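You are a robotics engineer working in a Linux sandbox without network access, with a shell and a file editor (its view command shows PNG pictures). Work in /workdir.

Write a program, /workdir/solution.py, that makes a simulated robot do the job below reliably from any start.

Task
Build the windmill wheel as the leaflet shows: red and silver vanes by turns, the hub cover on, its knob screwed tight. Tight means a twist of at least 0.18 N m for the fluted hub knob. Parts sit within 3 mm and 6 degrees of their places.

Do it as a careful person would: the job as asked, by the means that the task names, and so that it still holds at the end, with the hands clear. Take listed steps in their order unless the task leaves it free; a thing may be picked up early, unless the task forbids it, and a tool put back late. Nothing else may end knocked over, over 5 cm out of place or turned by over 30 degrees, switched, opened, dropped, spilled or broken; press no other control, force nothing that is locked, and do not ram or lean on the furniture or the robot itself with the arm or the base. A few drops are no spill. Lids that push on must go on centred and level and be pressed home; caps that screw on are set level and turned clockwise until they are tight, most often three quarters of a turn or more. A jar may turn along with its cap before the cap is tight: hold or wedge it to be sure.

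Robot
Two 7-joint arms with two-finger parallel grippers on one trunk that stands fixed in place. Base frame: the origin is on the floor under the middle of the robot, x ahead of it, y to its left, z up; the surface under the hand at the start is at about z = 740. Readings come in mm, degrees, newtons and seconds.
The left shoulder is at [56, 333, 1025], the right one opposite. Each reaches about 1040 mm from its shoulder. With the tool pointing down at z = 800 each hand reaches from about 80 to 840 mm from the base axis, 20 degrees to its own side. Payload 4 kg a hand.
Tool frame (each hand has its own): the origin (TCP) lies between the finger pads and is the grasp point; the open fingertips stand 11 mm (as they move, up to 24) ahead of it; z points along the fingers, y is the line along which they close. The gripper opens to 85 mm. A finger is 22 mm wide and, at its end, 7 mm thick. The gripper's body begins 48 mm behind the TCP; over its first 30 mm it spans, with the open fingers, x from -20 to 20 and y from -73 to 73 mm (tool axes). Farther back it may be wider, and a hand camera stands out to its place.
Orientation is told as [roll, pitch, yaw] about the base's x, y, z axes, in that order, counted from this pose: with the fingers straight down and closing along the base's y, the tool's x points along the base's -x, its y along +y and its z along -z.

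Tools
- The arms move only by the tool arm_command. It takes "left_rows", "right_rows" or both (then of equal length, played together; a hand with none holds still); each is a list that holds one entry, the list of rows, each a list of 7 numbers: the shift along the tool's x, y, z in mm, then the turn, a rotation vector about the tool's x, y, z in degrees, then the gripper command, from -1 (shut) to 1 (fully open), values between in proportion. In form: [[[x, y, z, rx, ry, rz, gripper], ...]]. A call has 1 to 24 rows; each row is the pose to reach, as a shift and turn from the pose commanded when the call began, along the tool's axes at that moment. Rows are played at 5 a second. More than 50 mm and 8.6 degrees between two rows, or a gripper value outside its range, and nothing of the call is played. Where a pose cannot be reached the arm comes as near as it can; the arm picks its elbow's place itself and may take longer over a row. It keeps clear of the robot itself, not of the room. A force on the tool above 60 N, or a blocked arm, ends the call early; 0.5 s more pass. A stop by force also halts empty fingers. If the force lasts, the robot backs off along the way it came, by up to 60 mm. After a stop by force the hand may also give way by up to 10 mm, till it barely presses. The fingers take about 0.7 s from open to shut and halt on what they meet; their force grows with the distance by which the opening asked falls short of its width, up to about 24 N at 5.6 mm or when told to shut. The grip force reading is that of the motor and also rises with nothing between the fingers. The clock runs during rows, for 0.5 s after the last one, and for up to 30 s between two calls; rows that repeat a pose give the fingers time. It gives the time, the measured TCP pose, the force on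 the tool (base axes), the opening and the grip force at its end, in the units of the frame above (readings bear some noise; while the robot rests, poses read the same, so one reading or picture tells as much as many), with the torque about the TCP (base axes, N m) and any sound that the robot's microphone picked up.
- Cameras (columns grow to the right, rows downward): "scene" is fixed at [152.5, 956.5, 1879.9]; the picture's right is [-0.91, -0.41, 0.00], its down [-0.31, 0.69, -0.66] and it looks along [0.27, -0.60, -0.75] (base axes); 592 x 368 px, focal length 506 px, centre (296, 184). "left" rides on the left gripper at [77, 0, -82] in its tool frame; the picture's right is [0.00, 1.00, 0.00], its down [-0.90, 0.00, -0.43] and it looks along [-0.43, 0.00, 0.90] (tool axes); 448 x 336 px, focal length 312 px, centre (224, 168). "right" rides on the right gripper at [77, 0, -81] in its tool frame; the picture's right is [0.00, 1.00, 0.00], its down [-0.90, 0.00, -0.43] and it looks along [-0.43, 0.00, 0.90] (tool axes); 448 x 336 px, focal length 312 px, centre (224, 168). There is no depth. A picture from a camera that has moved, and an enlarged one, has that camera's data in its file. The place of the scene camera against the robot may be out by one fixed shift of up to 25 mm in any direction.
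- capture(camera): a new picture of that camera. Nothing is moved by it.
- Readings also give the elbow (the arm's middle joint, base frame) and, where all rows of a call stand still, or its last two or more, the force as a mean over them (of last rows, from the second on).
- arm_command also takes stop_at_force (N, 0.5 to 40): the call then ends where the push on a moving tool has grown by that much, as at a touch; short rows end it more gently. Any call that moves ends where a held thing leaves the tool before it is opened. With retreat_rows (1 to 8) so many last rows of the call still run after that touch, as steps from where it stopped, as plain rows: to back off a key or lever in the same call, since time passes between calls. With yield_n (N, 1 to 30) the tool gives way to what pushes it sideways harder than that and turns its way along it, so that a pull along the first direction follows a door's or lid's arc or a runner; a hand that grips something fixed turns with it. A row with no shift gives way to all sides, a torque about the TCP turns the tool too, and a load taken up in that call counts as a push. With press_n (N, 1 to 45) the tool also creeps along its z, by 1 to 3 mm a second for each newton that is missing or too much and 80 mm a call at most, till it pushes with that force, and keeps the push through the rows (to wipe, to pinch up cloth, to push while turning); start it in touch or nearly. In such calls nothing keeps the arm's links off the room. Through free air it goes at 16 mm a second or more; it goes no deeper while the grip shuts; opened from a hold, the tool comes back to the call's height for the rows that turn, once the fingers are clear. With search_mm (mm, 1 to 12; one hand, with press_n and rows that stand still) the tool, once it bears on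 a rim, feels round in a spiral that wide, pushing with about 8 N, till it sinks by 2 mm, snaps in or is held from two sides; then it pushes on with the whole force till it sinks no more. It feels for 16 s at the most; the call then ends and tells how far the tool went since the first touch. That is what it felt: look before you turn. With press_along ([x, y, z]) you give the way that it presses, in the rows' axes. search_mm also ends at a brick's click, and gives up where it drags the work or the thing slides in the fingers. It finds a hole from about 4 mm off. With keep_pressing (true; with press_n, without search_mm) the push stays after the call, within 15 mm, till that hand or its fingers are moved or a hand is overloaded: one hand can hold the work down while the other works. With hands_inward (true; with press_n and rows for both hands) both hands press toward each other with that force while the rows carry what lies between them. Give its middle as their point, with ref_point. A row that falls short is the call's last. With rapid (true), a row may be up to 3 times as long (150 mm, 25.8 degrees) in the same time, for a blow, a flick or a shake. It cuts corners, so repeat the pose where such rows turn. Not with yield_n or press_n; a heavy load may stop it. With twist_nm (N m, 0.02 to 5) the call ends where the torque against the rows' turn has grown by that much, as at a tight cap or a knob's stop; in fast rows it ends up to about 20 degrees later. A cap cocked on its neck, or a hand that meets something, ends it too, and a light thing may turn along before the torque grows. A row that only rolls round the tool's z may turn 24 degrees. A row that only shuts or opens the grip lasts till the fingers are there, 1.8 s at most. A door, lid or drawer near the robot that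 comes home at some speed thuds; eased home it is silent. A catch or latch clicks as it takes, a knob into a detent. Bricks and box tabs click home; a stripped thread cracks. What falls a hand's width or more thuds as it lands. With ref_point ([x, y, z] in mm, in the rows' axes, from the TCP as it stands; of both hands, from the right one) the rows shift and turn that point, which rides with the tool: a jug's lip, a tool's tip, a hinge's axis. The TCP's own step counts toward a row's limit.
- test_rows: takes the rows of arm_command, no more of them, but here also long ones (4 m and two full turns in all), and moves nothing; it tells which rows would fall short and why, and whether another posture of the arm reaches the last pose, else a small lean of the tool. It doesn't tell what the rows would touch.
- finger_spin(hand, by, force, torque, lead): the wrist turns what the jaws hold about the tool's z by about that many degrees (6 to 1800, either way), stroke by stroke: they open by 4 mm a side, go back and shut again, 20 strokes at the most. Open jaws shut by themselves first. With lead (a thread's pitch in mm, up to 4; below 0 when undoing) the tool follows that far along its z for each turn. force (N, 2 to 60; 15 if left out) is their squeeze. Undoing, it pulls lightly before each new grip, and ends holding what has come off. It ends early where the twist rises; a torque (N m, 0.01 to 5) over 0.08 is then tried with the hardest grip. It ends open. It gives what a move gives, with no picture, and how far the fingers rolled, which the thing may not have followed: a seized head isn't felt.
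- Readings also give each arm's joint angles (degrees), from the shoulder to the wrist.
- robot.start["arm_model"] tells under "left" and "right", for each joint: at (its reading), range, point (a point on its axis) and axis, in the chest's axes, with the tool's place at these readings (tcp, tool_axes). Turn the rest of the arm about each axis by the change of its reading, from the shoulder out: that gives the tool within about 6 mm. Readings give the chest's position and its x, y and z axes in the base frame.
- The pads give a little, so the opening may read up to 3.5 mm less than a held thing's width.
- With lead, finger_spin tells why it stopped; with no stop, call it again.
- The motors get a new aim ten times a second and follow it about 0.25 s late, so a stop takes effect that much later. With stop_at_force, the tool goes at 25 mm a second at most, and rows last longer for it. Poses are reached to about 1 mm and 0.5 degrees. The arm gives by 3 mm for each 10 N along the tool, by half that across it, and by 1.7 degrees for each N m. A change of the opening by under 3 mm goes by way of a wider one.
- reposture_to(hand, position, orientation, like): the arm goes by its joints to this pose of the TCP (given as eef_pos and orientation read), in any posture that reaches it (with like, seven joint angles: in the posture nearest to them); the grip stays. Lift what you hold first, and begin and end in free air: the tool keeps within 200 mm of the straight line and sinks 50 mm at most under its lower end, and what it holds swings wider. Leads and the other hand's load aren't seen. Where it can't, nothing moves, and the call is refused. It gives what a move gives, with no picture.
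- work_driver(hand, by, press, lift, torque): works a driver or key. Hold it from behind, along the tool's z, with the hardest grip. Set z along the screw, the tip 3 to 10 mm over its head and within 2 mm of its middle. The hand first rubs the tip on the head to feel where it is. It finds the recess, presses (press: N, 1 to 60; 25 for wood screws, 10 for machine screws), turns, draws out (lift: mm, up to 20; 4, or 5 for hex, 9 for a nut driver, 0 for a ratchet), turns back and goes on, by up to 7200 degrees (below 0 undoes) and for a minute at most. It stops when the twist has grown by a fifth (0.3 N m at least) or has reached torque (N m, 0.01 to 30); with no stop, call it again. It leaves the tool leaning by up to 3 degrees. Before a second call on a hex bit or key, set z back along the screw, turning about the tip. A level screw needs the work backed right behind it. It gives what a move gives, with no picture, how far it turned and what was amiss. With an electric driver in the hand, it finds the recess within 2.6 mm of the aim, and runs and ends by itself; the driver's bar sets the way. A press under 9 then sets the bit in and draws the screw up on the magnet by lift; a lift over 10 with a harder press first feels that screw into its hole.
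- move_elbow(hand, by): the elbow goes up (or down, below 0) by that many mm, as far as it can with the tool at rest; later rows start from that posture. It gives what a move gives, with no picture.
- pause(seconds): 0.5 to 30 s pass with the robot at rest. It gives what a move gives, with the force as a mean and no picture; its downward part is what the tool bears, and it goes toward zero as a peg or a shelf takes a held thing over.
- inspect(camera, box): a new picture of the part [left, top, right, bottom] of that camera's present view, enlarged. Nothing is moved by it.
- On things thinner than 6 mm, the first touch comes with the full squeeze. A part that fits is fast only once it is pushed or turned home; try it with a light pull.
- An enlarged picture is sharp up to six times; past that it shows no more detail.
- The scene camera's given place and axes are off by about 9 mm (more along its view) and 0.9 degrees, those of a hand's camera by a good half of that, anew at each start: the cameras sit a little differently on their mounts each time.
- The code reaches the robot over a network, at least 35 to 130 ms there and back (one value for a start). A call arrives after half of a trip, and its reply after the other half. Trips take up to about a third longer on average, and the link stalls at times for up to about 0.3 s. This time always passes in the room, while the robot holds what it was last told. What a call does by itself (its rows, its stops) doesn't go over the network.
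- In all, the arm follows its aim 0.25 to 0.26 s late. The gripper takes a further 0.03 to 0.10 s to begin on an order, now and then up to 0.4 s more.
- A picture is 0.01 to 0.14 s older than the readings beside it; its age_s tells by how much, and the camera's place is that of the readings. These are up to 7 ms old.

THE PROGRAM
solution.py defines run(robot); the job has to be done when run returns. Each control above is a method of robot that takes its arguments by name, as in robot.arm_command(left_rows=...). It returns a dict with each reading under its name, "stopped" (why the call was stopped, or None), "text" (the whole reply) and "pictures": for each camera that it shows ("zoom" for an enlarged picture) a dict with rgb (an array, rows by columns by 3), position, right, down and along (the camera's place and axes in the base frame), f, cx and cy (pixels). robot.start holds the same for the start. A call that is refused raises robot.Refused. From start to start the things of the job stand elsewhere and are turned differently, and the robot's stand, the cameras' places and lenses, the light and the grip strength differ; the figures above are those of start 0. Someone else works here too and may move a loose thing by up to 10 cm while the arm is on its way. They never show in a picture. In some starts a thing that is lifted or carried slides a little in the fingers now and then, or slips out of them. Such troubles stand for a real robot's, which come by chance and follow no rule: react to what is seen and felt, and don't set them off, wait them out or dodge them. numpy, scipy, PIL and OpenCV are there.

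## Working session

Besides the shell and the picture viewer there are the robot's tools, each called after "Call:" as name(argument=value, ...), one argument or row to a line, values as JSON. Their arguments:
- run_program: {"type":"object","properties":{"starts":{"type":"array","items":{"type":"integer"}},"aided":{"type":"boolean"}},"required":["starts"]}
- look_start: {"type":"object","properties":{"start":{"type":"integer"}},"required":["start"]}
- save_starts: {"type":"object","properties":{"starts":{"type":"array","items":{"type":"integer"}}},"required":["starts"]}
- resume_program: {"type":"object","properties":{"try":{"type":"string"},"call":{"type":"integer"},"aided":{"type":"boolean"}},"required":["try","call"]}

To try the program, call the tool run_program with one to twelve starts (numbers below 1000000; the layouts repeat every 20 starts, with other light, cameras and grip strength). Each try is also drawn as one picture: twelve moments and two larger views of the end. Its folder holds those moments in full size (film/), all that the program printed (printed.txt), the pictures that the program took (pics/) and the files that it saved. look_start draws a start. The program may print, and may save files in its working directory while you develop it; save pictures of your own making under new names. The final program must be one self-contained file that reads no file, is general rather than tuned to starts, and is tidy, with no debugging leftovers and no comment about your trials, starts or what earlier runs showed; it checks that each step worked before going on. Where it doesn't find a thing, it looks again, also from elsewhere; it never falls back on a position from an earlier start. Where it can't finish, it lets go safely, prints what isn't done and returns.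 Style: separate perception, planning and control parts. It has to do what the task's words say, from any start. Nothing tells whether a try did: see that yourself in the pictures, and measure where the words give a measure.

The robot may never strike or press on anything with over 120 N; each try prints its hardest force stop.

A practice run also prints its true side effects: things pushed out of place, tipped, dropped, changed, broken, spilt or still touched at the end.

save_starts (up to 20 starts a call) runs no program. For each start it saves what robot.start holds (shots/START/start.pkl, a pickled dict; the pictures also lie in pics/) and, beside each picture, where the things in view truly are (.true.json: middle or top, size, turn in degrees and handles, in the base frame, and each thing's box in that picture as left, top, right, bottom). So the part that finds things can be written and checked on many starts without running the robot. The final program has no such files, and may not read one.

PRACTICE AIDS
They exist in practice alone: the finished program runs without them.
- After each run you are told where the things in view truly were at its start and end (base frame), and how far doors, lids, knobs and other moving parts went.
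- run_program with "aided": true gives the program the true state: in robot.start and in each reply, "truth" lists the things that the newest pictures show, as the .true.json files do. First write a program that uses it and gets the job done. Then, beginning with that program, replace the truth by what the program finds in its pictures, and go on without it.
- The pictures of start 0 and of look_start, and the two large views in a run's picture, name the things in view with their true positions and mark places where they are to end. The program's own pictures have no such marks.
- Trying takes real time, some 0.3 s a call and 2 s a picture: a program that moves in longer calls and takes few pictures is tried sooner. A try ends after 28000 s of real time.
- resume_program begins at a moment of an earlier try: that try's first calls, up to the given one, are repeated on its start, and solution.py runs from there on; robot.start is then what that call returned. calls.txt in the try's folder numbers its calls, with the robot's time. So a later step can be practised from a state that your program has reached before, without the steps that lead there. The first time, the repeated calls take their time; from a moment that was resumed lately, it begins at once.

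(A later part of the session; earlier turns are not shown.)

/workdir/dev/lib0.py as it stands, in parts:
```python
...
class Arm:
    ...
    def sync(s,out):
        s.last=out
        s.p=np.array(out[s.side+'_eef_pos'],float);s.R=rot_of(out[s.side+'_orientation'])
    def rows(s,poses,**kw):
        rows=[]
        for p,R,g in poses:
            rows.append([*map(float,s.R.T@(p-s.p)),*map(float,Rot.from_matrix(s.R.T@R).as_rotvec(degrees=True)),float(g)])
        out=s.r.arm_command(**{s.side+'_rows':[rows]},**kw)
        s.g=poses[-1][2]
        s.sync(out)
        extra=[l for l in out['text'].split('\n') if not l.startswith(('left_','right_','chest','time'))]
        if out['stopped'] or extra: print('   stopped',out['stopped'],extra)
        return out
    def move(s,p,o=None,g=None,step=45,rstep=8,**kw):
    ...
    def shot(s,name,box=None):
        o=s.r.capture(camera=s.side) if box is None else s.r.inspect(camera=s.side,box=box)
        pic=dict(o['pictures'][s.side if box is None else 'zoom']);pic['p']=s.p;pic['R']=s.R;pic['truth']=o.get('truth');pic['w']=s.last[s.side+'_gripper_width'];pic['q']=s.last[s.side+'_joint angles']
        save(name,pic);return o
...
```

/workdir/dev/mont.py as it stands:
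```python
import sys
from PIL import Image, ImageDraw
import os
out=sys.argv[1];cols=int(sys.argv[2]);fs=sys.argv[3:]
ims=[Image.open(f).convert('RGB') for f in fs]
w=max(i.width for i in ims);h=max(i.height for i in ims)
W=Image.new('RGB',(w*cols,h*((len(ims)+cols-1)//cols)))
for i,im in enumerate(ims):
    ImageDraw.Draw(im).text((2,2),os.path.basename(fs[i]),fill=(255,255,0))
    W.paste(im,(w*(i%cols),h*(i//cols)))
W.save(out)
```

View /workdir/v/a.png

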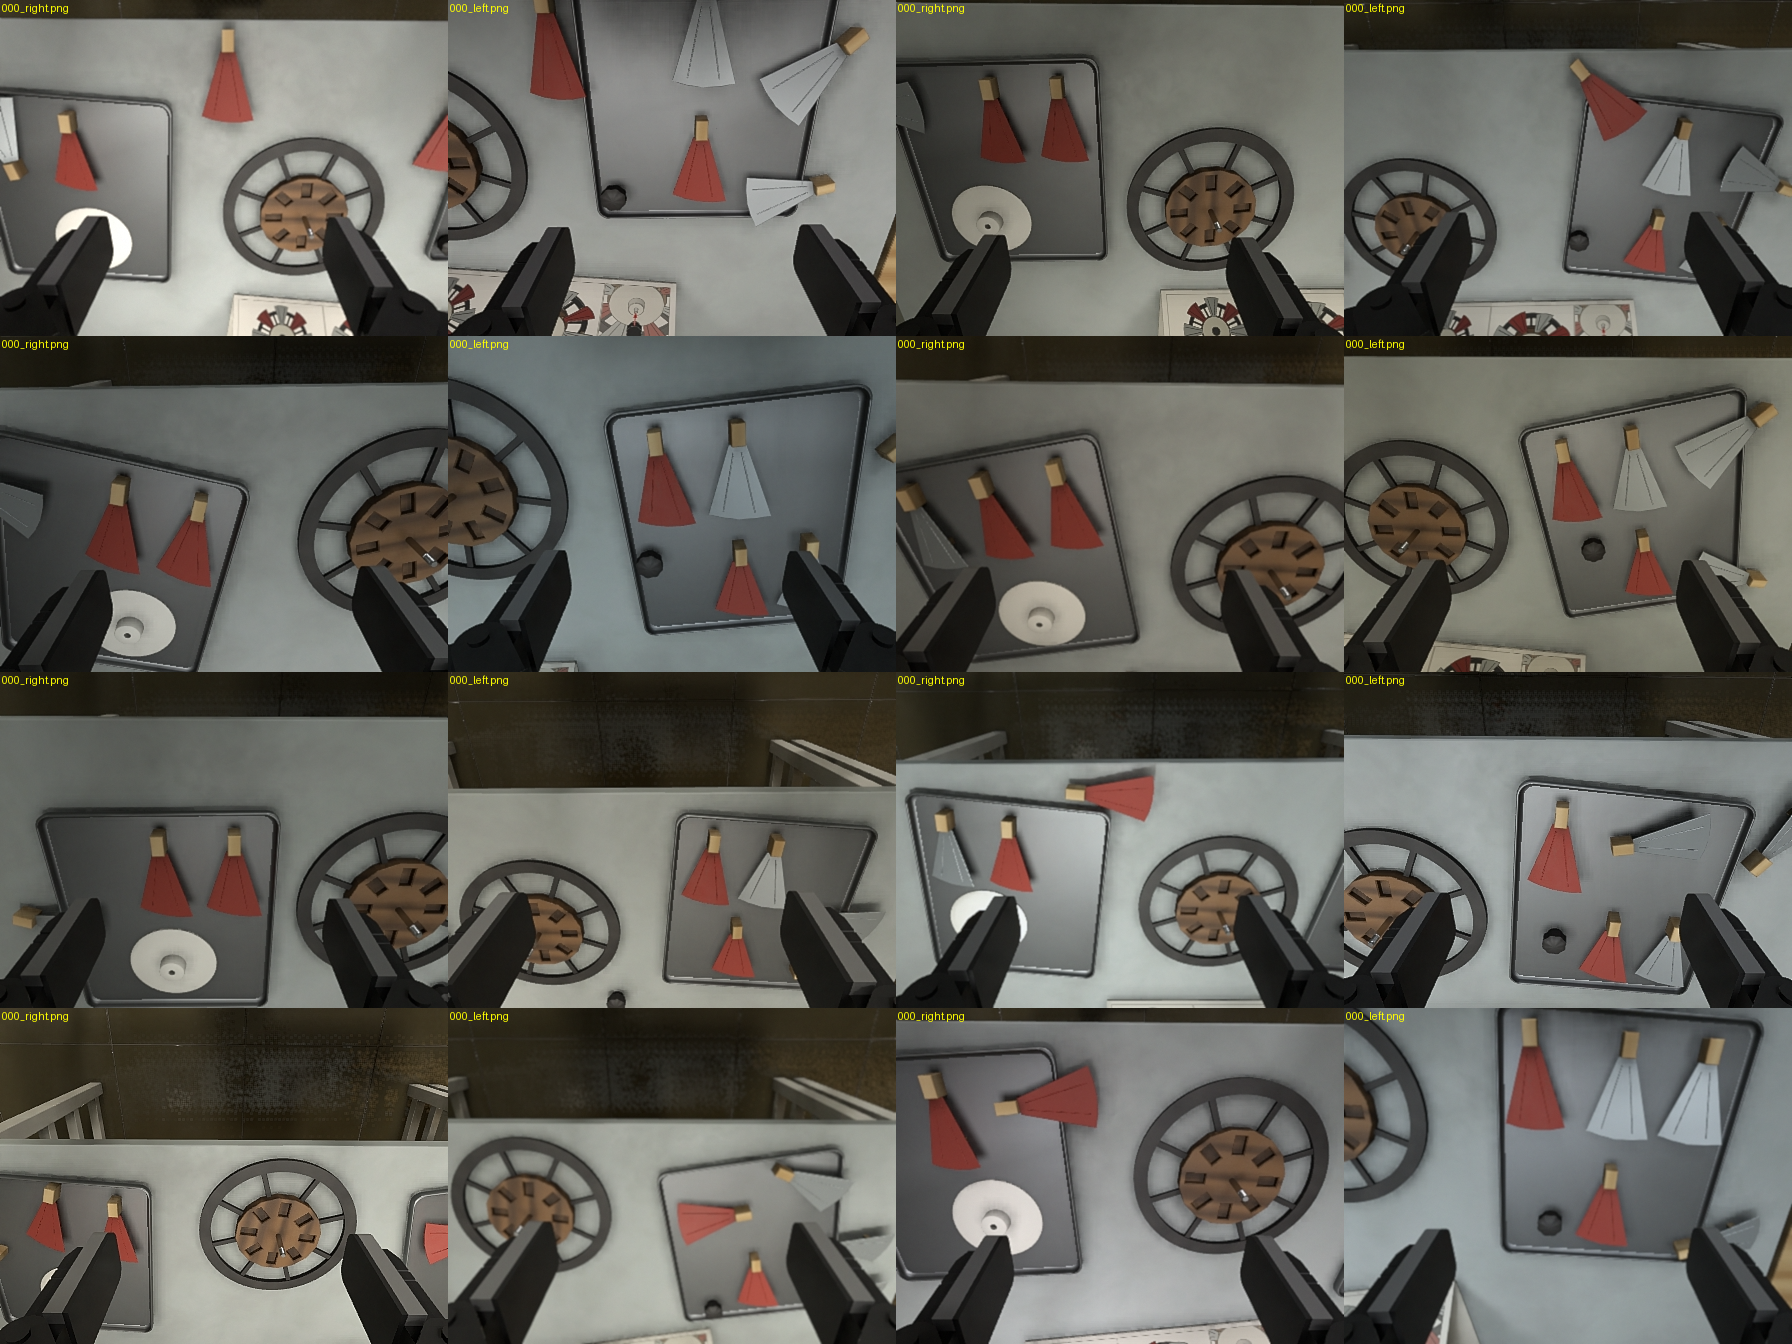

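View /workdir/v/scenes1.png

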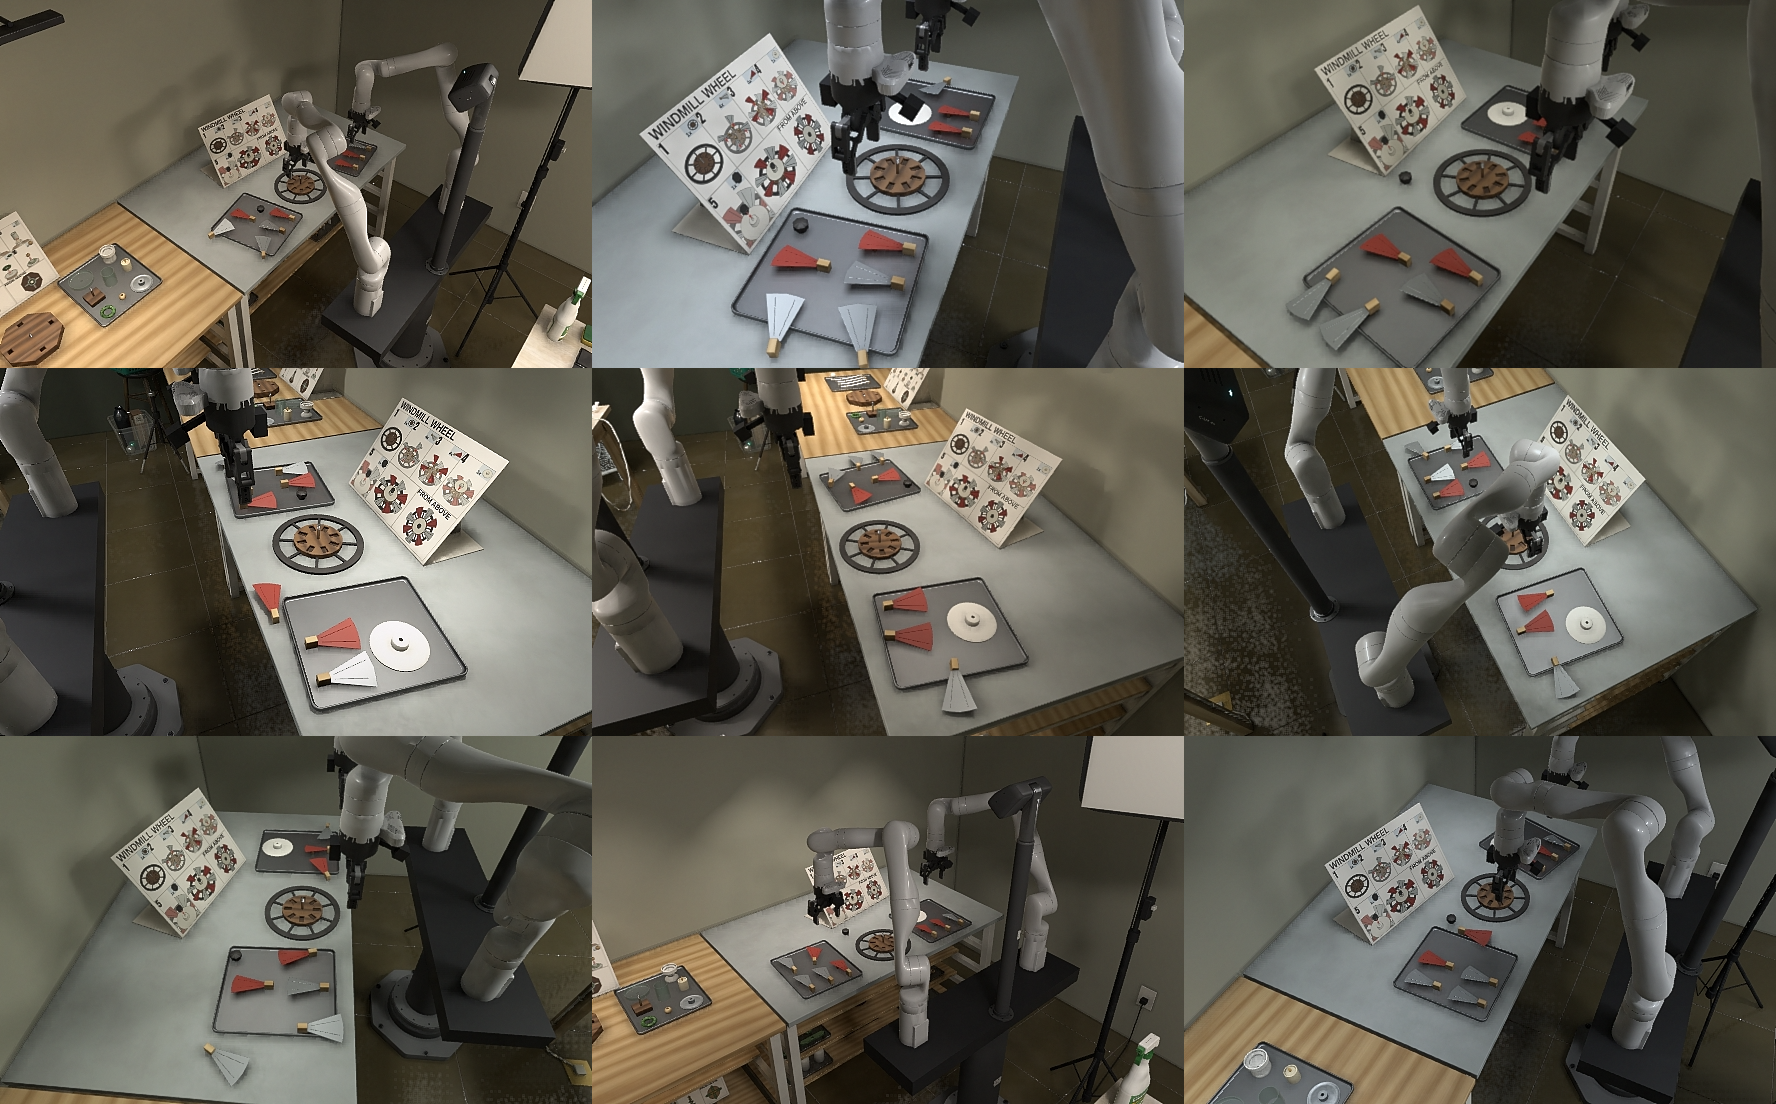

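```bash
cd /workdir; sed -i "s/'chest','time'))/'chest','time','left joints','right joints'))/" dev/lib0.py; cat dev/lib0.py > solution.py; cat >> solution.py <<'E'
def run(robot):
    np.set_printoptions(precision=2,suppress=True)
    L=Arm(robot,'left');R=Arm(robot,'right')
    o=L.move([479,450,1000])
    R.move([500,-300,900],[0,0,-90]);R.move([423,-340,830],[0,0,174])
    p0=R.p.copy();Q=R.R.copy()
    def raw(rows,**k):
        o=robot.arm_command(right_rows=[[r+[1.] for r in rows]],**k);R.sync(o)
        print(rows[-1],len(rows),Q.T@(R.p-p0),Rot.from_matrix(Q.T@R.R).as_rotvec(degrees=True),o['time'])
    Z=[0.]*6
    raw([Z]);raw([Z]);raw([Z]*5)
    for i in range(6): raw([[.3,0,0,0,0,0]])
    for i in range(6): raw([[-.3,0,0,0,0,0]])
    for i in range(4): raw([[0,0,30,0,0,0]]);raw([[0,0,-30,0,0,0]])
    for i in range(3): raw([[0,0,3*k,0,0,0] for k in range(1,11)]);raw([[0,0,-3*k,0,0,0] for k in range(1,11)]+[[0,0,-30,0,0,0]]*3)
    for i in range(3): raw([[0,0,30,0,0,0]],stop_at_force=5);raw([[0,0,-30,0,0,0]],stop_at_force=5)
    o=robot.test_rows(right_rows=[[[600,0,0,0,0,0,1]]]);print(o)
    o=robot.test_rows(right_rows=[[[0,0,0,0,0,100,1],[0,0,0,0,0,200,1],[0,0,0,0,0,260,1]]]);print(o)
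    for g in (-1,-.5,0,1):
        R.move([520,-430,785],[0,0,90],g=g) if g>-1 else (R.move([540,-430,830],[0,0,90],g=g),R.move([520,-430,785],[0,0,90]))
        R.move([520,-430,750],step=2,stop_at_force=3)
        o=robot.pause(seconds=.5);R.sync(o);print(R.p,o['right_contact_force'])
        R.move([520,-430,785])
    R.move([520,-430,900])
    o=robot.reposture_to(hand='right',position=[480,-32,850],orientation=[0,0,-90]);print(o['text']);R.sync(o)
    R.move([512,10,815],[0,-45,-90]);R.shot('s0');R.shot('s1',[180,100,300,190])
E
```

```text
(no output)
```

Call:
run_program(
  starts=[8],
  aided=true,
)

```text
start 8: the program ran to its end; ended at 91 s after 62 calls; force stops 0; side effects: none; picture: runs/004_start8/film.png
truly, at the start (base frame, mm): windmill wheel frame middle [512.0, -32.0, 771.0], turned 1.0 degrees; silver windmill vane middle [475.0, 417.0, 756.0], turned -103.0 degrees; red windmill vane middle [461.0, 177.0, 756.0], turned 118.0 degrees; silver windmill vane middle [477.0, 290.0, 756.0], turned 2.0 degrees; red windmill vane middle [467.0, -254.0, 756.0], turned 170.0 degrees; silver windmill vane middle [609.0, 447.0, 754.0], turned 2.0 degrees; red windmill vane middle [624.0, 294.0, 756.0], turned 2.0 degrees; silver windmill vane middle [393.0, -462.0, 756.0], turned 34.0 degrees; red windmill vane middle [467.0, -345.0, 756.0], turned -6.0 degrees; windmill hub cover middle [599.0, -316.0, 754.0], turned -6.0 degrees; fluted hub knob middle [730.0, 227.0, 752.0], turned 103.0 degrees; windmill vane tray middle [556.0, 292.0, 747.0], turned -88.0 degrees; windmill parts tray middle [544.0, -353.0, 747.0], turned -96.0 degrees; windmill leaflet middle [869.0, -137.0, 873.0], turned -78.0 degrees
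truly, at the end (base frame, mm): windmill wheel frame middle [581.0, -76.0, 771.0], turned -2.0 degrees; silver windmill vane middle [475.0, 417.0, 756.0], turned -103.0 degrees; red windmill vane middle [461.0, 177.0, 756.0], turned 118.0 degrees; silver windmill vane middle [477.0, 290.0, 756.0], turned 2.0 degrees; red windmill vane middle [467.0, -254.0, 756.0], turned 170.0 degrees; silver windmill vane middle [609.0, 447.0, 754.0], turned 2.0 degrees; red windmill vane middle [624.0, 294.0, 756.0], turned 2.0 degrees; silver windmill vane middle [393.0, -462.0, 756.0], turned 34.0 degrees; red windmill vane middle [467.0, -345.0, 756.0], turned -6.0 degrees; windmill hub cover middle [599.0, -316.0, 754.0], turned -6.0 degrees; fluted hub knob middle [730.0, 227.0, 752.0], turned 103.0 degrees; windmill vane tray middle [556.0, 292.0, 747.0], turned -88.0 degrees; windmill parts tray middle [544.0, -353.0, 747.0], turned -96.0 degrees; windmill leaflet middle [869.0, -137.0, 873.0], turned -78.0 degrees
-0.2, 0.2] 42.5 70.2
   stopped stopped in row 12 (right hand): the force on the tool changed by as much as was asked; the commanded pose now lies on the row's line, as far along as the tool got ["stopped in row 12 (right hand): the force on the tool changed by as much as was asked; the commanded pose now lies on the row's line, as far along as the tool got"]
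right move [ 520. -430.  750.] None err [-0.3 -0.6 16.3] [0. 0. 0.] [3.6, 45.0, 25.0, 101.8, -28.2, 39.7, -52.7] [-0.2, -0.4, 0.4] 42.5 73.2
[ 519.8 -429.6  766.1] [-0.4, 1.1, 0.8]
right move [ 520. -430.  785.] None err [-0.3 -0.6 -0.5] [0. 0. 0.] [4.3, 43.1, 26.2, 101.3, -27.0, 42.1, -53.6] [0.0, -0.3, -0.1] 42.5 75.0
right move [ 520. -430.  785.] [0, 0, 90] err [0.9 0.2 0. ] [0.2 0.2 0.2] [4.5, 43.1, 26.2, 101.2, -26.9, 42.3, -53.8] [0.1, -0.5, -0.6] 85.2 75.8
   stopped stopped in row 18 (right hand): the force on the tool changed by as much as was asked; the commanded pose now lies on the row's line, as far along as the tool got ["stopped in row 18 (right hand): the force on the tool changed by as much as was asked; the commanded pose now lies on the row's line, as far along as the tool got"]
right move [ 520. -430.  750.] None err [-0.8 -0.2  4.7] [ 0.  -0.1 -0. ] [3.1, 46.2, 24.2, 102.2, -28.9, 38.0, -52.0] [-0.6, -0.6, 0.9] 85.2 80.0
[ 519.4 -430.1  754.7] [0.2, -0.1, 0.4]
right move [ 520. -430.  785.] None err [ 0.7 -0.4 -0.2] [-0.   0.   0.1] [4.3, 43.1, 26.2, 101.2, -26.9, 42.2, -53.7] [0.5, -0.5, -0.4] 85.2 81.9
right move [ 520. -430.  900.] None err [-0.7 -0.7  1.6] [ 0.  -0.  -0.1] [8.1, 32.3, 31.8, 95.1, -19.5, 58.3, -59.6] [1.2, -0.2, -0.8] 85.2 83.2
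time: 88.3
left_eef_pos: [479.3, 449.7, 998.8]
left_orientation: [0.0, 0.0, 0.0]
left_contact_force: [-0.3, -0.2, 0.0]
left_torque: [-0.01, 0.0, -0.02]
left_gripper_width: 85.1
left_grip_force: 0.1
left_joint angles: [-49.1, 27.8, -50.4, 89.9, 22.1, 72.8, 175.4]
left_elbow: [179.7, 479.2, 1398.6]
right_eef_pos: [480.1, -32.0, 850.3]
right_orientation: [0.0, 0.1, -89.9]
right_contact_force: [0.6, -0.5, -1.1]
right_torque: [-0.03, 0.02, -0.02]
right_gripper_width: 85.2
right_grip_force: 0.0
right_joint angles: [10.2, 47.6, -44.6, 87.3, 36.6, 60.4, 26.2]
right_elbow: [362.6, -281.7, 1311.2]
chest position: [0.2, -0.2, 1024.8]
chest axes: [[1.0, 0.0, 0.0], [0.0, 1.0, 0.0], [0.0, 0.0, 1.0]]
right move [512.  10. 815.] [0, -45, -90] err [-1.7 -0.6 -0.3] [-0.1  0.1 -0.3] [47.7, 79.9, -18.9, 24.1, 45.0, 114.6, 37.1] [-0.1, 1.1, -0.5] 85.2 90.3
```

```bash
cd /workdir; d=$(ls -d runs/* | tail -1); head -75 $d/printed.txt | cut -c1-700; python3 dev/mont.py v/a.png 2 $d/s?.png
```

```text
left move [ 479.  450. 1000.] None err [ 0.  -0.1 -0.8] [-0.3 -0.1 -0.1] [-49.5, 27.9, -50.6, 89.9, 22.0, 72.8, 175.6] [0.1, -0.2, -0.1] 85.1 1.8
right move [ 500. -300.  900.] [0, 0, -90] err [ 0.3 -1.6 -0.8] [ 0.1 -0.2 -0.2] [-10.5, 28.7, -20.3, 99.9, 11.9, 53.3, 75.2] [0.6, -0.2, -0.6] 85.1 4.8
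right move [ 423. -340.  830.] [0, 0, 174] err [-0.7  1.2  0.9] [0.1 0.3 0.3] [2.2, 26.5, 5.3, 119.6, -4.4, 34.4, 0.4] [0.1, -0.6, -0.4] 85.1 7.7
[0.0, 0.0, 0.0, 0.0, 0.0, 0.0] 1 [ 0.29 -0.13 -0.2 ] [-0.  -0.  -0.1] 8.5
[0.0, 0.0, 0.0, 0.0, 0.0, 0.0] 1 [ 0.29 -0.13 -0.2 ] [-0.  -0.  -0.1] 9.3
[0.0, 0.0, 0.0, 0.0, 0.0, 0.0] 5 [ 0.29 -0.13 -0.2 ] [-0.  -0.  -0.1] 10.9
[0.3, 0, 0, 0, 0, 0] 1 [ 0.29 -0.13 -0.2 ] [-0.  -0.  -0.1] 11.7
[0.3, 0, 0, 0, 0, 0] 1 [ 1.5  -0.05 -0.31] [-0.  -0.  -0.1] 12.5
[0.3, 0, 0, 0, 0, 0] 1 [ 1.4  -0.04 -0.21] [-0.  -0.  -0.1] 13.3
[0.3, 0, 0, 0, 0, 0] 1 [ 1.5  -0.05 -0.21] [-0.  -0.  -0.1] 14.1
[0.3, 0, 0, 0, 0, 0] 1 [ 1.5  -0.05 -0.21] [-0.  -0.  -0.1] 14.8
[0.3, 0, 0, 0, 0, 0] 1 [ 2.19 -0.22 -0.11] [-0.  -0.  -0.1] 15.6
[-0.3, 0, 0, 0, 0, 0] 1 [ 2.09 -0.21 -0.11] [-0.  -0.  -0.1] 16.4
[-0.3, 0, 0, 0, 0, 0] 1 [ 2.29  0.78 -0.21] [-0.  -0.  -0.1] 17.2
[-0.3, 0, 0, 0, 0, 0] 1 [ 2.39  0.77 -0.21] [-0.  -0.  -0.1] 18.0
[-0.3, 0, 0, 0, 0, 0] 1 [ 1.28 -0.23 -0.21] [-0.  -0.  -0.2] 18.8
[-0.3, 0, 0, 0, 0, 0] 1 [ 1.39 -0.14 -0.21] [-0.  -0.  -0.1] 19.5
[-0.3, 0, 0, 0, 0, 0] 1 [ 1.39 -0.14 -0.11] [-0.  -0.  -0.1] 20.3
[0, 0, 30, 0, 0, 0] 1 [ 0.   -1.54 30.4 ] [-0.  -0.1 -0.1] 21.1
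[0, 0, -30, 0, 0, 0] 1 [ 0.12 -0.82 -0.2 ] [-0.   0.1 -0.2] 21.9
[0, 0, 30, 0, 0, 0] 1 [ 0.31 -2.47 30.3 ] [-0.  -0.1 -0.1] 22.7
[0, 0, -30, 0, 0, 0] 1 [ 0.96 -0.5   0.4 ] [-0.  -0.  -0.1] 23.6
[0, 0, 30, 0, 0, 0] 1 [ 0.85 -1.02 29.9 ] [-0.  -0.1 -0.1] 24.4
[0, 0, -30, 0, 0, 0] 1 [ 1.28 -0.23 -0.01] [-0.   0.1 -0.2] 25.2
[0, 0, 30, 0, 0, 0] 1 [ 2.29  0.24 30.59] [-0.  -0.1 -0.1] 25.9
[0, 0, -30, 0, 0, 0] 1 [1.86 0.52 0.69] [-0.   0.1 -0.2] 26.7
[0, 0, 30, 0, 0, 0] 10 [ 0.97  0.17 29.5 ] [-0.  -0.1 -0.1] 29.3
[0, 0, -30, 0, 0, 0] 13 [ 0.81  0.12 -0.6 ] [-0.  -0.  -0.1] 32.5
[0, 0, 30, 0, 0, 0] 10 [ 0.36  0.13 29.8 ] [-0.  -0.1 -0.1] 35.1
[0, 0, -30, 0, 0, 0] 13 [ 0.56 -0.46  1.  ] [-0.  -0.  -0.1] 38.2
[0, 0, 30, 0, 0, 0] 10 [ 0.35  0.94 30.  ] [-0.  -0.1 -0.1] 40.8
[0, 0, -30, 0, 0, 0] 13 [ 0.56  0.55 -0.  ] [-0.  -0.  -0.1] 44.0
[0, 0, 30, 0, 0, 0] 1 [ 0.6  -0.59 30.5 ] [-0.  -0.1 -0.1] 45.8
[0, 0, -30, 0, 0, 0] 1 [ 1.26 -0.53  0.59] [-0.  -0.  -0.2] 47.6
[0, 0, 30, 0, 0, 0] 1 [ 0.4  -0.57 31.6 ] [-0.  -0.1 -0.1] 49.4
[0, 0, -30, 0, 0, 0] 1 [ 0.83 -0.69 -0.9 ] [-0.  -0.  -0.1] 51.1
[0, 0, 30, 0, 0, 0] 1 [ 0.99 -0.64 28.6 ] [-0.  -0.1 -0.1] 52.9
[0, 0, -30, 0, 0, 0] 1 [ 1.05 -0.51 -0.2 ] [-0.  -0.  -0.1] 54.7
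{'stopped': None, 'text': 'right hand would fall short: row 1 (row 1: joint 4 at its end (1 is at the shoulder); short by 236.0 mm and 0.0 degrees; no clear posture reaches the last pose from here)', 'right hand would fall short': 'row 1 (row 1: joint 4 at its end (1 is at the shoulder); short by 236.0 mm and 0.0 degrees; no clear posture reaches the last pose from here)', 'truth': [{'name': 'windmill wheel frame', 'centre': [512.0, -32.0, 771.0], 'size': [246.0, 246.0, 63.0], 'yaw': 1.0, 'tilt': 0, 'foot_top_z': [740.0, 803.0]}, {'name': 'silver windmill vane', 'centre': [475.0, 417.0, 756.0], 'size': [112.0, 68.0, 25.0], 'yaw': -103.0, 'tilt': 6, 'foot_top_z': [737.0, 775.0]}, {'name': 're
{'stopped': None, 'text': 'right hand would fall short: row 3 (row 3: joint 6, 7 at its end (1 is at the shoulder); short by 1.0 mm and 8.0 degrees; another posture of the arm reaches the last pose)', 'right hand would fall short': 'row 3 (row 3: joint 6, 7 at its end (1 is at the shoulder); short by 1.0 mm and 8.0 degrees; another posture of the arm reaches the last pose)', 'truth': [{'name': 'windmill wheel frame', 'centre': [512.0, -32.0, 771.0], 'size': [246.0, 246.0, 63.0], 'yaw': 1.0, 'tilt': 0, 'foot_top_z': [740.0, 803.0]}, {'name': 'silver windmill vane', 'centre': [475.0, 417.0, 756.0], 'size': [112.0, 68.0, 25.0], 'yaw': -103.0, 'tilt': 6, 'foot_top_z': [737.0, 775.0]}, {'name': '
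right move [ 540. -430.  830.] [0, 0, 90] err [-0.2 -1.1 -0.2] [-0.1 -0.1 -0.1] [5.6, 40.2, 27.9, 95.8, -23.2, 49.6, -58.2] [0.0, -0.9, -0.5] 0.0 57.8
right move [ 520. -430.  785.] [0, 0, 90] err [-1.9  0.5  0.7] [-0.2  0.  -0.1] [4.9, 42.8, 26.6, 102.0, -27.0, 41.6, -54.0] [0.8, -0.4, 1.6] 0.0 58.8
   stopped stopped in row 12 (right hand): the force on the tool changed by as much as was asked; the commanded pose now lies on the row's line, as far along as the tool got ["stopped in row 12 (right hand): the force on the tool changed by as much as was asked; the commanded pose now lies on the row's line, as far along as the tool got"]
right move [ 520. -430.  750.] None err [ 0.3  0.3 17.8] [0. 0. 0.] [4.2, 44.8, 25.4, 102.0, -28.1, 39.6, -53.2] [-0.5, -0.2, 0.4] 0.0 61.7
[ 521.1 -429.8  767.9] [-0.8, -0.5, -0.4]
right move [ 520. -430.  785.] None err [-0.9  0.1 -0.1] [-0.  -0.1  0. ] [4.8, 42.9, 26.5, 101.8, -27.0, 41.6, -54.0] [-0.6, 0.9, 0.2] 0.0 63.5
right move [ 520. -430.  785.] [0, 0, 90] err [ 0.3 -0.4  0.5] [-0.2  0.  -0.1] [4.8, 43.0, 26.6, 101.5, -27.0, 41.8, -54.1] [-0.5, -0.4, 0.1] 20.6 64.3
   stopped stopped in row 11 (right hand): the force on the tool changed by as much as was asked; the commanded pose now lies on the row's line, as far along as the tool got ["stopped in row 11 (right hand): the force on the tool changed by as much as was asked; the commanded pose now lies on the row's line, as far along as the tool got"]
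right move [ 520. -430.  750.] None err [-0.1 -0.3 17.8] [ 0.1 -0.  -0. ] [4.1, 44.8, 25.4, 102.0, -28.1, 39.6, -53.2] [0.1, 0.3, 0.1] 20.6 67.0
[ 519.9 -430.2  767.8] [-0.1, 0.2, 0.0]
right move [ 520. -430.  785.] None err [ 0.4 -0.1  0.4] [-0.  -0.1 -0.1] [4.8, 42.9, 26.5, 101.6, -27.0, 41.7, -54.2] [0.1, 0.0, 0.5] 20.6 68.9
right move [ 520. -430.  785.] [0, 0, 90] err [ 0.1  0.6 -0.7] [0.2 0.2 0.2] [4.5, 43.2, 26.2, 101.3, -27.0, 42.1, -53.7] [-0.6, -0.2, 0.2] 42.5 70.2
   stopped stopped in row 12 (right hand): the force on the tool changed by as much as was asked; the commanded pose now lies on the row's line, as far along as the tool got ["stopped in row 12 (right hand): the force on the tool changed by as much as was asked; the commanded pose now lies on the row's line, as far along as the tool got"]
right move [ 520. -430.  750.] None err [-0.3 -0.6 16.3] [0. 0. 0.] [3.6, 45.0, 25.0, 101.8, -28.2, 39.7, -52.7] [-0.2, -0.4, 0.4] 42.5 73.2
[ 519.8 -429.6  766.1] [-0.4, 1.1, 0.8]
right move [ 520. -430.  785.] None err [-0.3 -0.6 -0.5] [0. 0. 0.] [4.3, 43.1, 26.2, 101.3, -27.0, 42.1, -53.6] [0.0, -0.3, -0.1] 42.5 75.0
right move [ 520. -430.  785.] [0, 0, 90] err [0.9 0.2 0. ] [0.2 0.2 0.2] [4.5, 43.1, 26.2, 101.2, -26.9, 42.3, -53.8] [0.1, -0.5, -0.6] 85.2 75.8
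   stopped stopped in row 18 (right hand): the force on the tool changed by as much as was asked; the commanded pose now lies on the row's line, as far along as the tool got ["stopped in row 18 (right hand): the force on the tool changed by as much as was asked; the commanded pose now lies on the row's line, as far along as the tool got"]
right move [ 520. -430.  750.] None err [-0.8 -0.2  4.7] [ 0.  -0.1 -0. ] [3.1, 46.2, 24.2, 102.2, -28.9, 38.0, -52.0] [-0.6, -0.6, 0.9] 85.2 80.0
[ 519.4 -430.1  754.7] [0.2, -0.1, 0.4]
right move [ 520. -430.  785.] None err [ 0.7 -0.4 -0.2] [-0.   0.   0.1] [4.3, 43.1, 26.2, 101.2, -26.9, 42.2, -53.7] [0.5, -0.5, -0.4] 85.2 81.9
right move [ 520. -430.  900.] None err [-0.7 -0.7  1.6] [ 0.  -0.  -0.1] [8.1, 32.3, 31.8, 95.1, -19.5, 58.3, -59.6] [1.2, -0.2, -0.8] 85.2 83.2
time: 88.3
left_eef_pos: [479.3, 449.7, 998.8]
left_orientation: [0.0, 0.0, 0.0]
left_contact_force: [-0.3, -0.2, 0.0]
left_torque: [-0.01, 0.0, -0.02]
left_gripper_width: 85.1
left_grip_force: 0.1
left_joint angles: [-49.1, 27.8, -50.4, 89.9, 22.1, 72.8, 175.4]
left_elbow: [179.7, 479.2, 1398.6]
right_eef_pos: [480.1, -32.0, 850.3]
right_orientation: [0.0, 0.1, -89.9]
right_contact_force: [0.6, -0.5, -1.1]
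right_torque: [-0.03, 0.02, -0.02]
```

View /workdir/v/a.png

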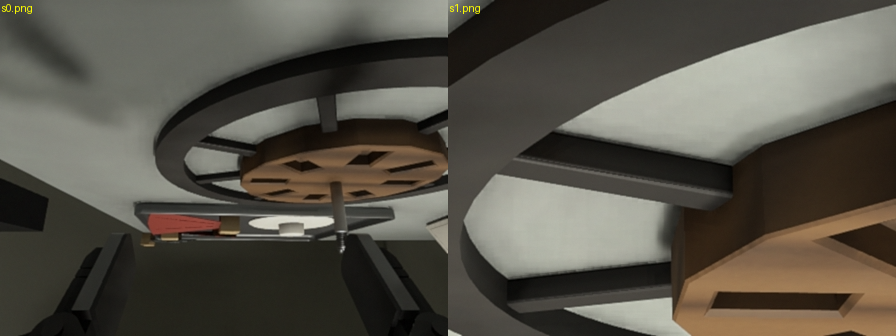

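```bash
cd /workdir; cat dev/lib0.py > solution.py; cat >> solution.py <<'E'
def run(robot):
    np.set_printoptions(precision=2,suppress=True)
    L=Arm(robot,'left');R=Arm(robot,'right')
    T=robot.start['truth']
    def get(o,name,near):
        c=[t for t in o['truth'] if t['name'].endswith(name)]
        t=min(c,key=lambda t:np.linalg.norm(np.array(t['centre'][:2])-near[:2]));print('    ',t);return np.array(t['centre']),t['yaw']
    def e(y): return np.array([np.cos(np.radians(y)),np.sin(np.radians(y)),0])
    def at(p,z): return [p[0],p[1],z]
    def grip(A,g): A.rows([(A.p,A.R,g)]);print('grip',A.last[A.side+'_gripper_width'],A.last[A.side+'_grip_force'],A.last[A.side+'_contact_force'])
    L.move([479,480,950],[0,0,-90]);L.move([479,480,950],[0,0,180])
    R.move([479,-400,950],[0,0,-90]);R.move([479,-400,950],[0,0,180])
    W,wy=get(robot.start,'frame',[0,0])
    for i,(A,near,k) in enumerate([(R,[524,-280],-1),(R,[536,-363],-3),(R,[585,-157],-2),(L,[526,332],0),(L,[535,415],2),(L,[682,399],3)]):
        A.move(at(near,850),[0,0,180],g=-.4)
        V,y=get(A.shot(f'p{i}'),'vane',near);B=V-46*e(y)
        A.move(at(B,810),[0,0,y+180]);A.move(at(B,780),step=5);grip(A,-1);A.move(at(B,850),step=15)
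        a=wy+45*k
        A.move(at(W+44*e(a),840),[0,0,a+180])
        o=A.shot(f'h{i}');W,wy=get(o,'frame',W);get(o,'vane',A.p+46*e(a));a=wy+45*k
        A.move(at(W+44*e(a),797),[0,0,a+180],step=10);A.shot(f'l{i}')
        A.move(at(W+44*e(a),780),step=2,stop_at_force=8)
        o=robot.pause(seconds=.5);A.sync(o);print(A.p,o[A.side+'_contact_force'],o[A.side+'_torque'])
        grip(A,-.5);A.move(at(A.p,850),step=15);o=A.shot(f'd{i}');get(o,'vane',A.p+46*e(a));get(o,'frame',W);print('want',W+90*e(a),a)
        A.move([479,480 if A is L else -400,900],[0,0,180])
    A=R
    A.move([687,-280,850],[0,0,180],g=.2);C,_=get(A.shot('c0'),'cover',A.p)
    A.move(at(C,810),[0,0,180]);A.move(at(C,774),step=5);grip(A,-1);A.move(at(C,850),step=15)
    A.move(at(W,850),[0,0,180]);o=A.shot('c1');W,wy=get(o,'frame',W);C,_=get(o,'cover',W)
    P=A.p+W-C
    A.move(at(P,838),[0,0,180],step=5);A.move(at(P,795),step=2,stop_at_force=8);print(A.p)
    grip(A,.2);A.move(at(P,860),step=15);o=A.shot('c2');W,wy=get(o,'frame',W);C,_=get(o,'cover',W)
    A.move(at(W+[0,-10,0],850),[0,-40,90]);A.shot('c3');A.shot('c4',[180,50,280,125])
    A.move([479,-400,900],[0,0,180])
    A=L
    A.move([644,311,850],[0,0,180],g=.2);C,_=get(A.shot('k0'),'knob',A.p);A.shot('k0z',[180,110,280,185])
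    A.move(at(C,810),[0,0,180]);A.move(at(C,778),step=5);grip(A,-1);A.move(at(C,850),step=15)
    A.move(at(W,855),[0,0,180]);o=A.shot('k1');W,wy=get(o,'frame',W);C,_=get(o,'knob',W)
    P=A.p+W-C
    A.move(at(P,842),[0,0,180],step=5);A.shot('k2');A.move(at(P,825),step=1,stop_at_force=5);print(A.p)
    o=A.shot('k3');get(o,'knob',W)
    for i in range(8):
        o=robot.finger_spin(hand='left',by=360,force=20,torque=.25,lead=2);A.sync(o);print([l for l in o['text'].split('\n') if not l.startswith(('right','chest'))])
        o=A.shot(f's{i}');get(o,'knob',W);get(o,'frame',W)
        if i==3:break
    A.move(at(A.p,880),step=15);A.shot('k4')
E
```

```text
(no output)
```

Call:
run_program(
  starts=[4],
  aided=true,
)

```text
start 4: the program crashed; ended at 104 s after 63 calls; force stops 0; side effects: mill vane1 is still touched; picture: runs/005_start4/film.png
truly, at the start (base frame, mm): windmill wheel frame middle [579.0, 61.0, 771.0], turned -16.0 degrees; silver windmill vane middle [529.0, 535.0, 756.0], turned 92.0 degrees; red windmill vane middle [526.0, 332.0, 756.0], turned -6.0 degrees; silver windmill vane middle [535.0, 415.0, 756.0], turned -6.0 degrees; red windmill vane middle [585.0, -157.0, 756.0], turned 3.0 degrees; silver windmill vane middle [691.0, 482.0, 756.0], turned -6.0 degrees; red windmill vane middle [682.0, 399.0, 756.0], turned -6.0 degrees; silver windmill vane middle [536.0, -363.0, 756.0], turned 8.0 degrees; red windmill vane middle [524.0, -280.0, 756.0], turned 8.0 degrees; windmill hub cover middle [687.0, -280.0, 754.0], turned 132.0 degrees; fluted hub knob middle [644.0, 311.0, 756.0], turned -117.0 degrees; windmill vane tray middle [613.0, 407.0, 747.0], turned -96.0 degrees; windmill parts tray middle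 [602.0, -269.0, 747.0], turned -82.0 degrees
truly, at the end (base frame, mm): windmill wheel frame middle [579.0, 61.0, 771.0], turned -16.0 degrees; silver windmill vane middle [529.0, 535.0, 756.0], turned 92.0 degrees; red windmill vane middle [533.0, 289.0, 817.0], turned -21.0 degrees; silver windmill vane middle [536.0, 415.0, 756.0], turned -6.0 degrees; red windmill vane middle [554.0, -26.0, 760.0], turned -106.0 degrees; silver windmill vane middle [691.0, 482.0, 756.0], turned -6.0 degrees; red windmill vane middle [682.0, 399.0, 756.0], turned -6.0 degrees; silver windmill vane middle [500.0, 18.0, 760.0], turned -151.0 degrees; red windmill vane middle [623.0, -18.0, 760.0], turned -61.0 degrees; windmill hub cover middle [687.0, -280.0, 754.0], turned 132.0 degrees; fluted hub knob middle [644.0, 311.0, 756.0], turned -117.0 degrees; windmill vane tray middle [613.0, 406.0, 747.0], turned -96.0 degrees; windmill parts tray middle [602.0, -269.0, 747.0], turned -82.0 degrees
3, 175.7] [-0.1, -0.2, 0.1] 25.7 87.5
     {'name': 'red windmill vane', 'centre': [526.0, 332.0, 756.0], 'size': [112.0, 68.0, 25.0], 'yaw': -6.0, 'tilt': 0, 'foot_top_z': [744.0, 769.0]}
   stopped None ['left hand out of reach, approached as far as the arm can: row 1 (row 1: joint 6, 7 at its end (1 is at the shoulder); short by 12.0 mm and 8.0 degrees)']
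left move [480.25 336.81 810.  ] [0, 0, 174.0] err [ -2.4  49.3 190.7] [  0.1  -0.1 132.7] [-44.8, 71.8, -119.6, 92.2, 68.2, 117.3, 175.7] [0.4, 0.3, 0.3] 26.1 88.6
left move [480.25 336.81 780.  ] None err [1.  1.8 4.8] [ 0.2 -0.3  0.1] [-42.9, 86.4, -97.2, 109.4, 84.6, 95.8, 166.2] [-2.3, 3.1, 12.0] 26.8 99.0
grip 26.8 27.8 [-2.7, 2.1, 11.2]
left move [480.25 336.81 850.  ] None err [-0.8  0.1 -4.5] [-0.3  0.4  0. ] [-42.5, 81.0, -102.8, 106.6, 77.5, 99.6, 167.0] [0.3, 0.2, 0.6] 26.8 101.8
   stopped None ['left hand out of reach, approached as far as the arm can: row 2 (row 2: joint 6, 7 at its end (1 is at the shoulder); short by 4.0 mm and 2.0 degrees)']
left move [621.3   48.87 840.  ] [0, 0, 164.0] err [-128.2  259.2    5.1] [  0.   -0.5 129.1] [-32.6, 93.4, -117.2, 104.3, 86.7, 117.5, 175.4] [0.2, 1.1, 1.1] 26.8 103.0
     {'name': 'windmill wheel frame', 'centre': [579.0, 61.0, 771.0], 'size': [246.0, 246.0, 63.0], 'yaw': -16.0, 'tilt': 0, 'foot_top_z': [740.0, 803.0]}
     {'name': 'red windmill vane', 'centre': [534.0, 289.0, 816.0], 'size': [112.0, 68.0, 25.0], 'yaw': -21.0, 'tilt': 1, 'foot_top_z': [804.0, 829.0]}
   stopped None ['left hand out of reach, approached as far as the arm can: row 1 (row 1: joint 6, 7 at its end (1 is at the shoulder); short by 9.0 mm and 4.0 degrees)']
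Traceback (most recent call last):
  File "solution.py", line 60, in run
    A.move(at(W+44*e(a),797),[0,0,a+180],step=10);A.shot(f'l{i}')
    ~~~~~~^^^^^^^^^^^^^^^^^^^^^^^^^^^^^^^^^^^^^^^
  File "solution.py", line 29, in move
    out=s.rows(P[i:i+24],**kw)
  File "solution.py", line 17, in rows
    out=s.r.arm_command(**{s.side+'_rows':[rows]},**kw)
Refused: row 1 steps farther than a row can; nothing moved
```

```bash
cd /workdir; d=$(ls -d runs/* | tail -1); sed -e "s/'size': \[[^]]*\], //; s/'name': //; s/stopped stopped in.*\[\"//" $d/printed.txt | grep -v "move \[.* \(850\|900\|950\|810\)\.  *\]" | grep -v "move \[.* \(850\|900\|950\|810\)\.\]"| sed -E 's/\[-?[0-9.]+(, -?[0-9.]+){6}\]//' | cut -c1-150 | head -118; python3 dev/mont.py v/a.png 4 $d/[hld][2].png $d/h5.png $d/c?.png $d/k*.png $d/s3.png
```

```text
   stopped None ['left hand out of reach, approached as far as the arm can: row 8 (row 8: joint 6, 7 at its end (1 is at the shoulder); short by 20.0 
   stopped None ['left hand out of reach, approached as far as the arm can: row 1 (row 1: joint 6, 7 at its end (1 is at the shoulder); short by 7.0 m
     {'windmill wheel frame', 'centre': [579.0, 61.0, 771.0], 'yaw': -16.0, 'tilt': 0, 'foot_top_z': [740.0, 803.0]}
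     {'red windmill vane', 'centre': [524.0, -280.0, 756.0], 'yaw': 8.0, 'tilt': 0, 'foot_top_z': [744.0, 769.0]}
right move [ 478.45 -286.4   780.  ] None err [ 0.3  0.4 -1.2] [ 0.  -0.1  0.1]  [0.1, -0.1, -0.7] 25.6 16.2
grip 14.2 31.0 [-0.6, -0.2, -0.3]
right move [600.33  22.52 840.  ] [0, 0, 119.0] err [-0.6  0.4 -3.4] [-0.2 -0.2  0. ]  [0.0, -0.2, -0.5] 14.2 21.7
     {'windmill wheel frame', 'centre': [579.0, 61.0, 771.0], 'yaw': -16.0, 'tilt': 0, 'foot_top_z': [740.0, 803.0]}
     {'red windmill vane', 'centre': [622.0, -17.0, 815.0], 'yaw': -61.0, 'tilt': 0, 'foot_top_z': [803.0, 828.0]}
right move [600.33  22.52 797.  ] [0, 0, 119.0] err [ 0.4 -0.2  1.9] [0.3 0.2 0.2]  [0.0, 0.1, 0.5] 14.2 23.4
right move [600.33  22.52 780.  ] None err [ 0.6 -0.   2.6] [-0.2 -0.3 -0. ]  [-0.4, 0.0, 4.2] 14.2 26.2
[600.9  22.5 782.6] [-0.3, 0.8, 4.8] [-0.17, -0.02, -0.04]
grip 20.6 0.0 [0.7, -0.1, 0.4]
     {'red windmill vane', 'centre': [623.0, -18.0, 760.0], 'yaw': -61.0, 'tilt': 0, 'foot_top_z': [748.0, 773.0]}
     {'windmill wheel frame', 'centre': [579.0, 61.0, 771.0], 'yaw': -16.0, 'tilt': 0, 'foot_top_z': [740.0, 803.0]}
want [622.63 -17.72 771.  ] -61.0
     {'silver windmill vane', 'centre': [536.0, -363.0, 756.0], 'yaw': 8.0, 'tilt': 0, 'foot_top_z': [744.0, 769.0]}
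right move [ 490.45 -369.4   780.  ] None err [-0.1  1.7 -1.6] [-0.   0.1  0. ]  [0.3, -0.8, 0.1] 26.0 39.5
grip 14.0 30.3 [0.6, 0.9, -0.7]
right move [540.52  39.67 840.  ] [0, 0, 29.0] err [ 1.5  0.8 -1.3] [0.1 0.  0.3]  [-0.1, 0.0, 0.3] 14.0 47.0
     {'windmill wheel frame', 'centre': [579.0, 61.0, 771.0], 'yaw': -16.0, 'tilt': 0, 'foot_top_z': [740.0, 803.0]}
     {'silver windmill vane', 'centre': [502.0, 18.0, 817.0], 'yaw': -151.0, 'tilt': 0, 'foot_top_z': [804.0, 829.0]}
right move [540.52  39.67 797.  ] [0, 0, 29.0] err [-1.4 -0.3  2. ] [-0.1 -0.3 -0.1]  [0.0, 1.0, -0.2] 14.0 49.0
right move [540.52  39.67 780.  ] None err [0.5 0.4 2.3] [-0.1  0.2 -0. ]  [-1.5, -1.7, 3.8] 14.0 51.8
[541.   40.1 782.3] [-2.1, -0.6, 4.0] [-0.06, 0.07, 0.0]
grip 20.8 0.1 [0.2, -0.6, 0.3]
     {'silver windmill vane', 'centre': [500.0, 18.0, 760.0], 'yaw': -151.0, 'tilt': 0, 'foot_top_z': [748.0, 773.0]}
     {'windmill wheel frame', 'centre': [579.0, 61.0, 771.0], 'yaw': -16.0, 'tilt': 0, 'foot_top_z': [740.0, 803.0]}
want [500.28  17.37 771.  ] -151.0
     {'red windmill vane', 'centre': [585.0, -157.0, 756.0], 'yaw': 3.0, 'tilt': 0, 'foot_top_z': [744.0, 769.0]}
right move [ 539.06 -159.41  780.  ] None err [-1.1  0.3  0.8] [-0.   0.1  0.1]  [0.1, 0.2, 0.4] 26.0 67.5
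grip 14.0 31.1 [-0.1, 0.0, 0.1]
right move [566.87  18.7  840.  ] [0, 0, 74.0] err [ 0.7  0.7 -1.5] [-0.2  0.2 -0. ]  [0.0, -0.3, -0.5] 14.0 73.7
     {'windmill wheel frame', 'centre': [579.0, 61.0, 771.0], 'yaw': -16.0, 'tilt': 0, 'foot_top_z': [740.0, 803.0]}
     {'red windmill vane', 'centre': [554.0, -26.0, 814.0], 'yaw': -106.0, 'tilt': 0, 'foot_top_z': [801.0, 827.0]}
right move [566.87  18.7  797.  ] [0, 0, 74.0] err [ 0.8 -1.   1.6] [ 0.1 -0.2  0.1]  [-0.1, -0.1, 1.0] 14.0 76.3
   stopped in row 9 (right hand): the force on the tool changed by as much as was asked; the commanded pose now lies on the row's line, as far along a
right move [566.87  18.7  780.  ] None err [-0.2  1.2  4.5] [0.  0.1 0. ]  [1.0, -1.1, 0.3] 14.0 79.1
[567.1  19.5 784.5] [-1.1, 1.7, 0.0] [0.02, 0.01, -0.02]
grip 21.1 0.0 [-0.1, -0.5, -0.8]
     {'red windmill vane', 'centre': [554.0, -26.0, 760.0], 'yaw': -106.0, 'tilt': 0, 'foot_top_z': [748.0, 773.0]}
     {'windmill wheel frame', 'centre': [579.0, 61.0, 771.0], 'yaw': -16.0, 'tilt': 0, 'foot_top_z': [740.0, 803.0]}
want [554.19 -25.51 771.  ] -106.0
   stopped None ['left hand out of reach, approached as far as the arm can: row 1 (row 1: joint 6, 7 at its end (1 is at the shoulder); short by 11.0 
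     {'red windmill vane', 'centre': [526.0, 332.0, 756.0], 'yaw': -6.0, 'tilt': 0, 'foot_top_z': [744.0, 769.0]}
   stopped None ['left hand out of reach, approached as far as the arm can: row 1 (row 1: joint 6, 7 at its end (1 is at the shoulder); short by 12.0 
left move [480.25 336.81 780.  ] None err [1.  1.8 4.8] [ 0.2 -0.3  0.1]  [-2.3, 3.1, 12.0] 26.8 99.0
grip 26.8 27.8 [-2.7, 2.1, 11.2]
   stopped None ['left hand out of reach, approached as far as the arm can: row 2 (row 2: joint 6, 7 at its end (1 is at the shoulder); short by 4.0 m
left move [621.3   48.87 840.  ] [0, 0, 164.0] err [-128.2  259.2    5.1] [  0.   -0.5 129.1]  [0.2, 1.1, 1.1] 26.8 103.0
     {'windmill wheel frame', 'centre': [579.0, 61.0, 771.0], 'yaw': -16.0, 'tilt': 0, 'foot_top_z': [740.0, 803.0]}
     {'red windmill vane', 'centre': [534.0, 289.0, 816.0], 'yaw': -21.0, 'tilt': 1, 'foot_top_z': [804.0, 829.0]}
   stopped None ['left hand out of reach, approached as far as the arm can: row 1 (row 1: joint 6, 7 at its end (1 is at the shoulder); short by 9.0 m
Traceback (most recent call last):
  File "solution.py", line 60, in run
    A.move(at(W+44*e(a),797),[0,0,a+180],step=10);A.shot(f'l{i}')
    ~~~~~~^^^^^^^^^^^^^^^^^^^^^^^^^^^^^^^^^^^^^^^
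  File "solution.py", line 29, in move
    out=s.rows(P[i:i+24],**kw)
  File "solution.py", line 17, in rows
    out=s.r.arm_command(**{s.side+'_rows':[rows]},**kw)
Refused: row 1 steps farther than a row can; nothing movedTraceback (most recent call last):
  File "/workdir/dev/mont.py", line 5, in <module>
    ims=[Image.open(f).convert('RGB') for f in fs]
         ~~~~~~~~~~^^^
    fp = builtins.open(filename, "rb")
FileNotFoundError: [Errno 2] No such file or directory: 'runs/005_start4/h5.png'
```

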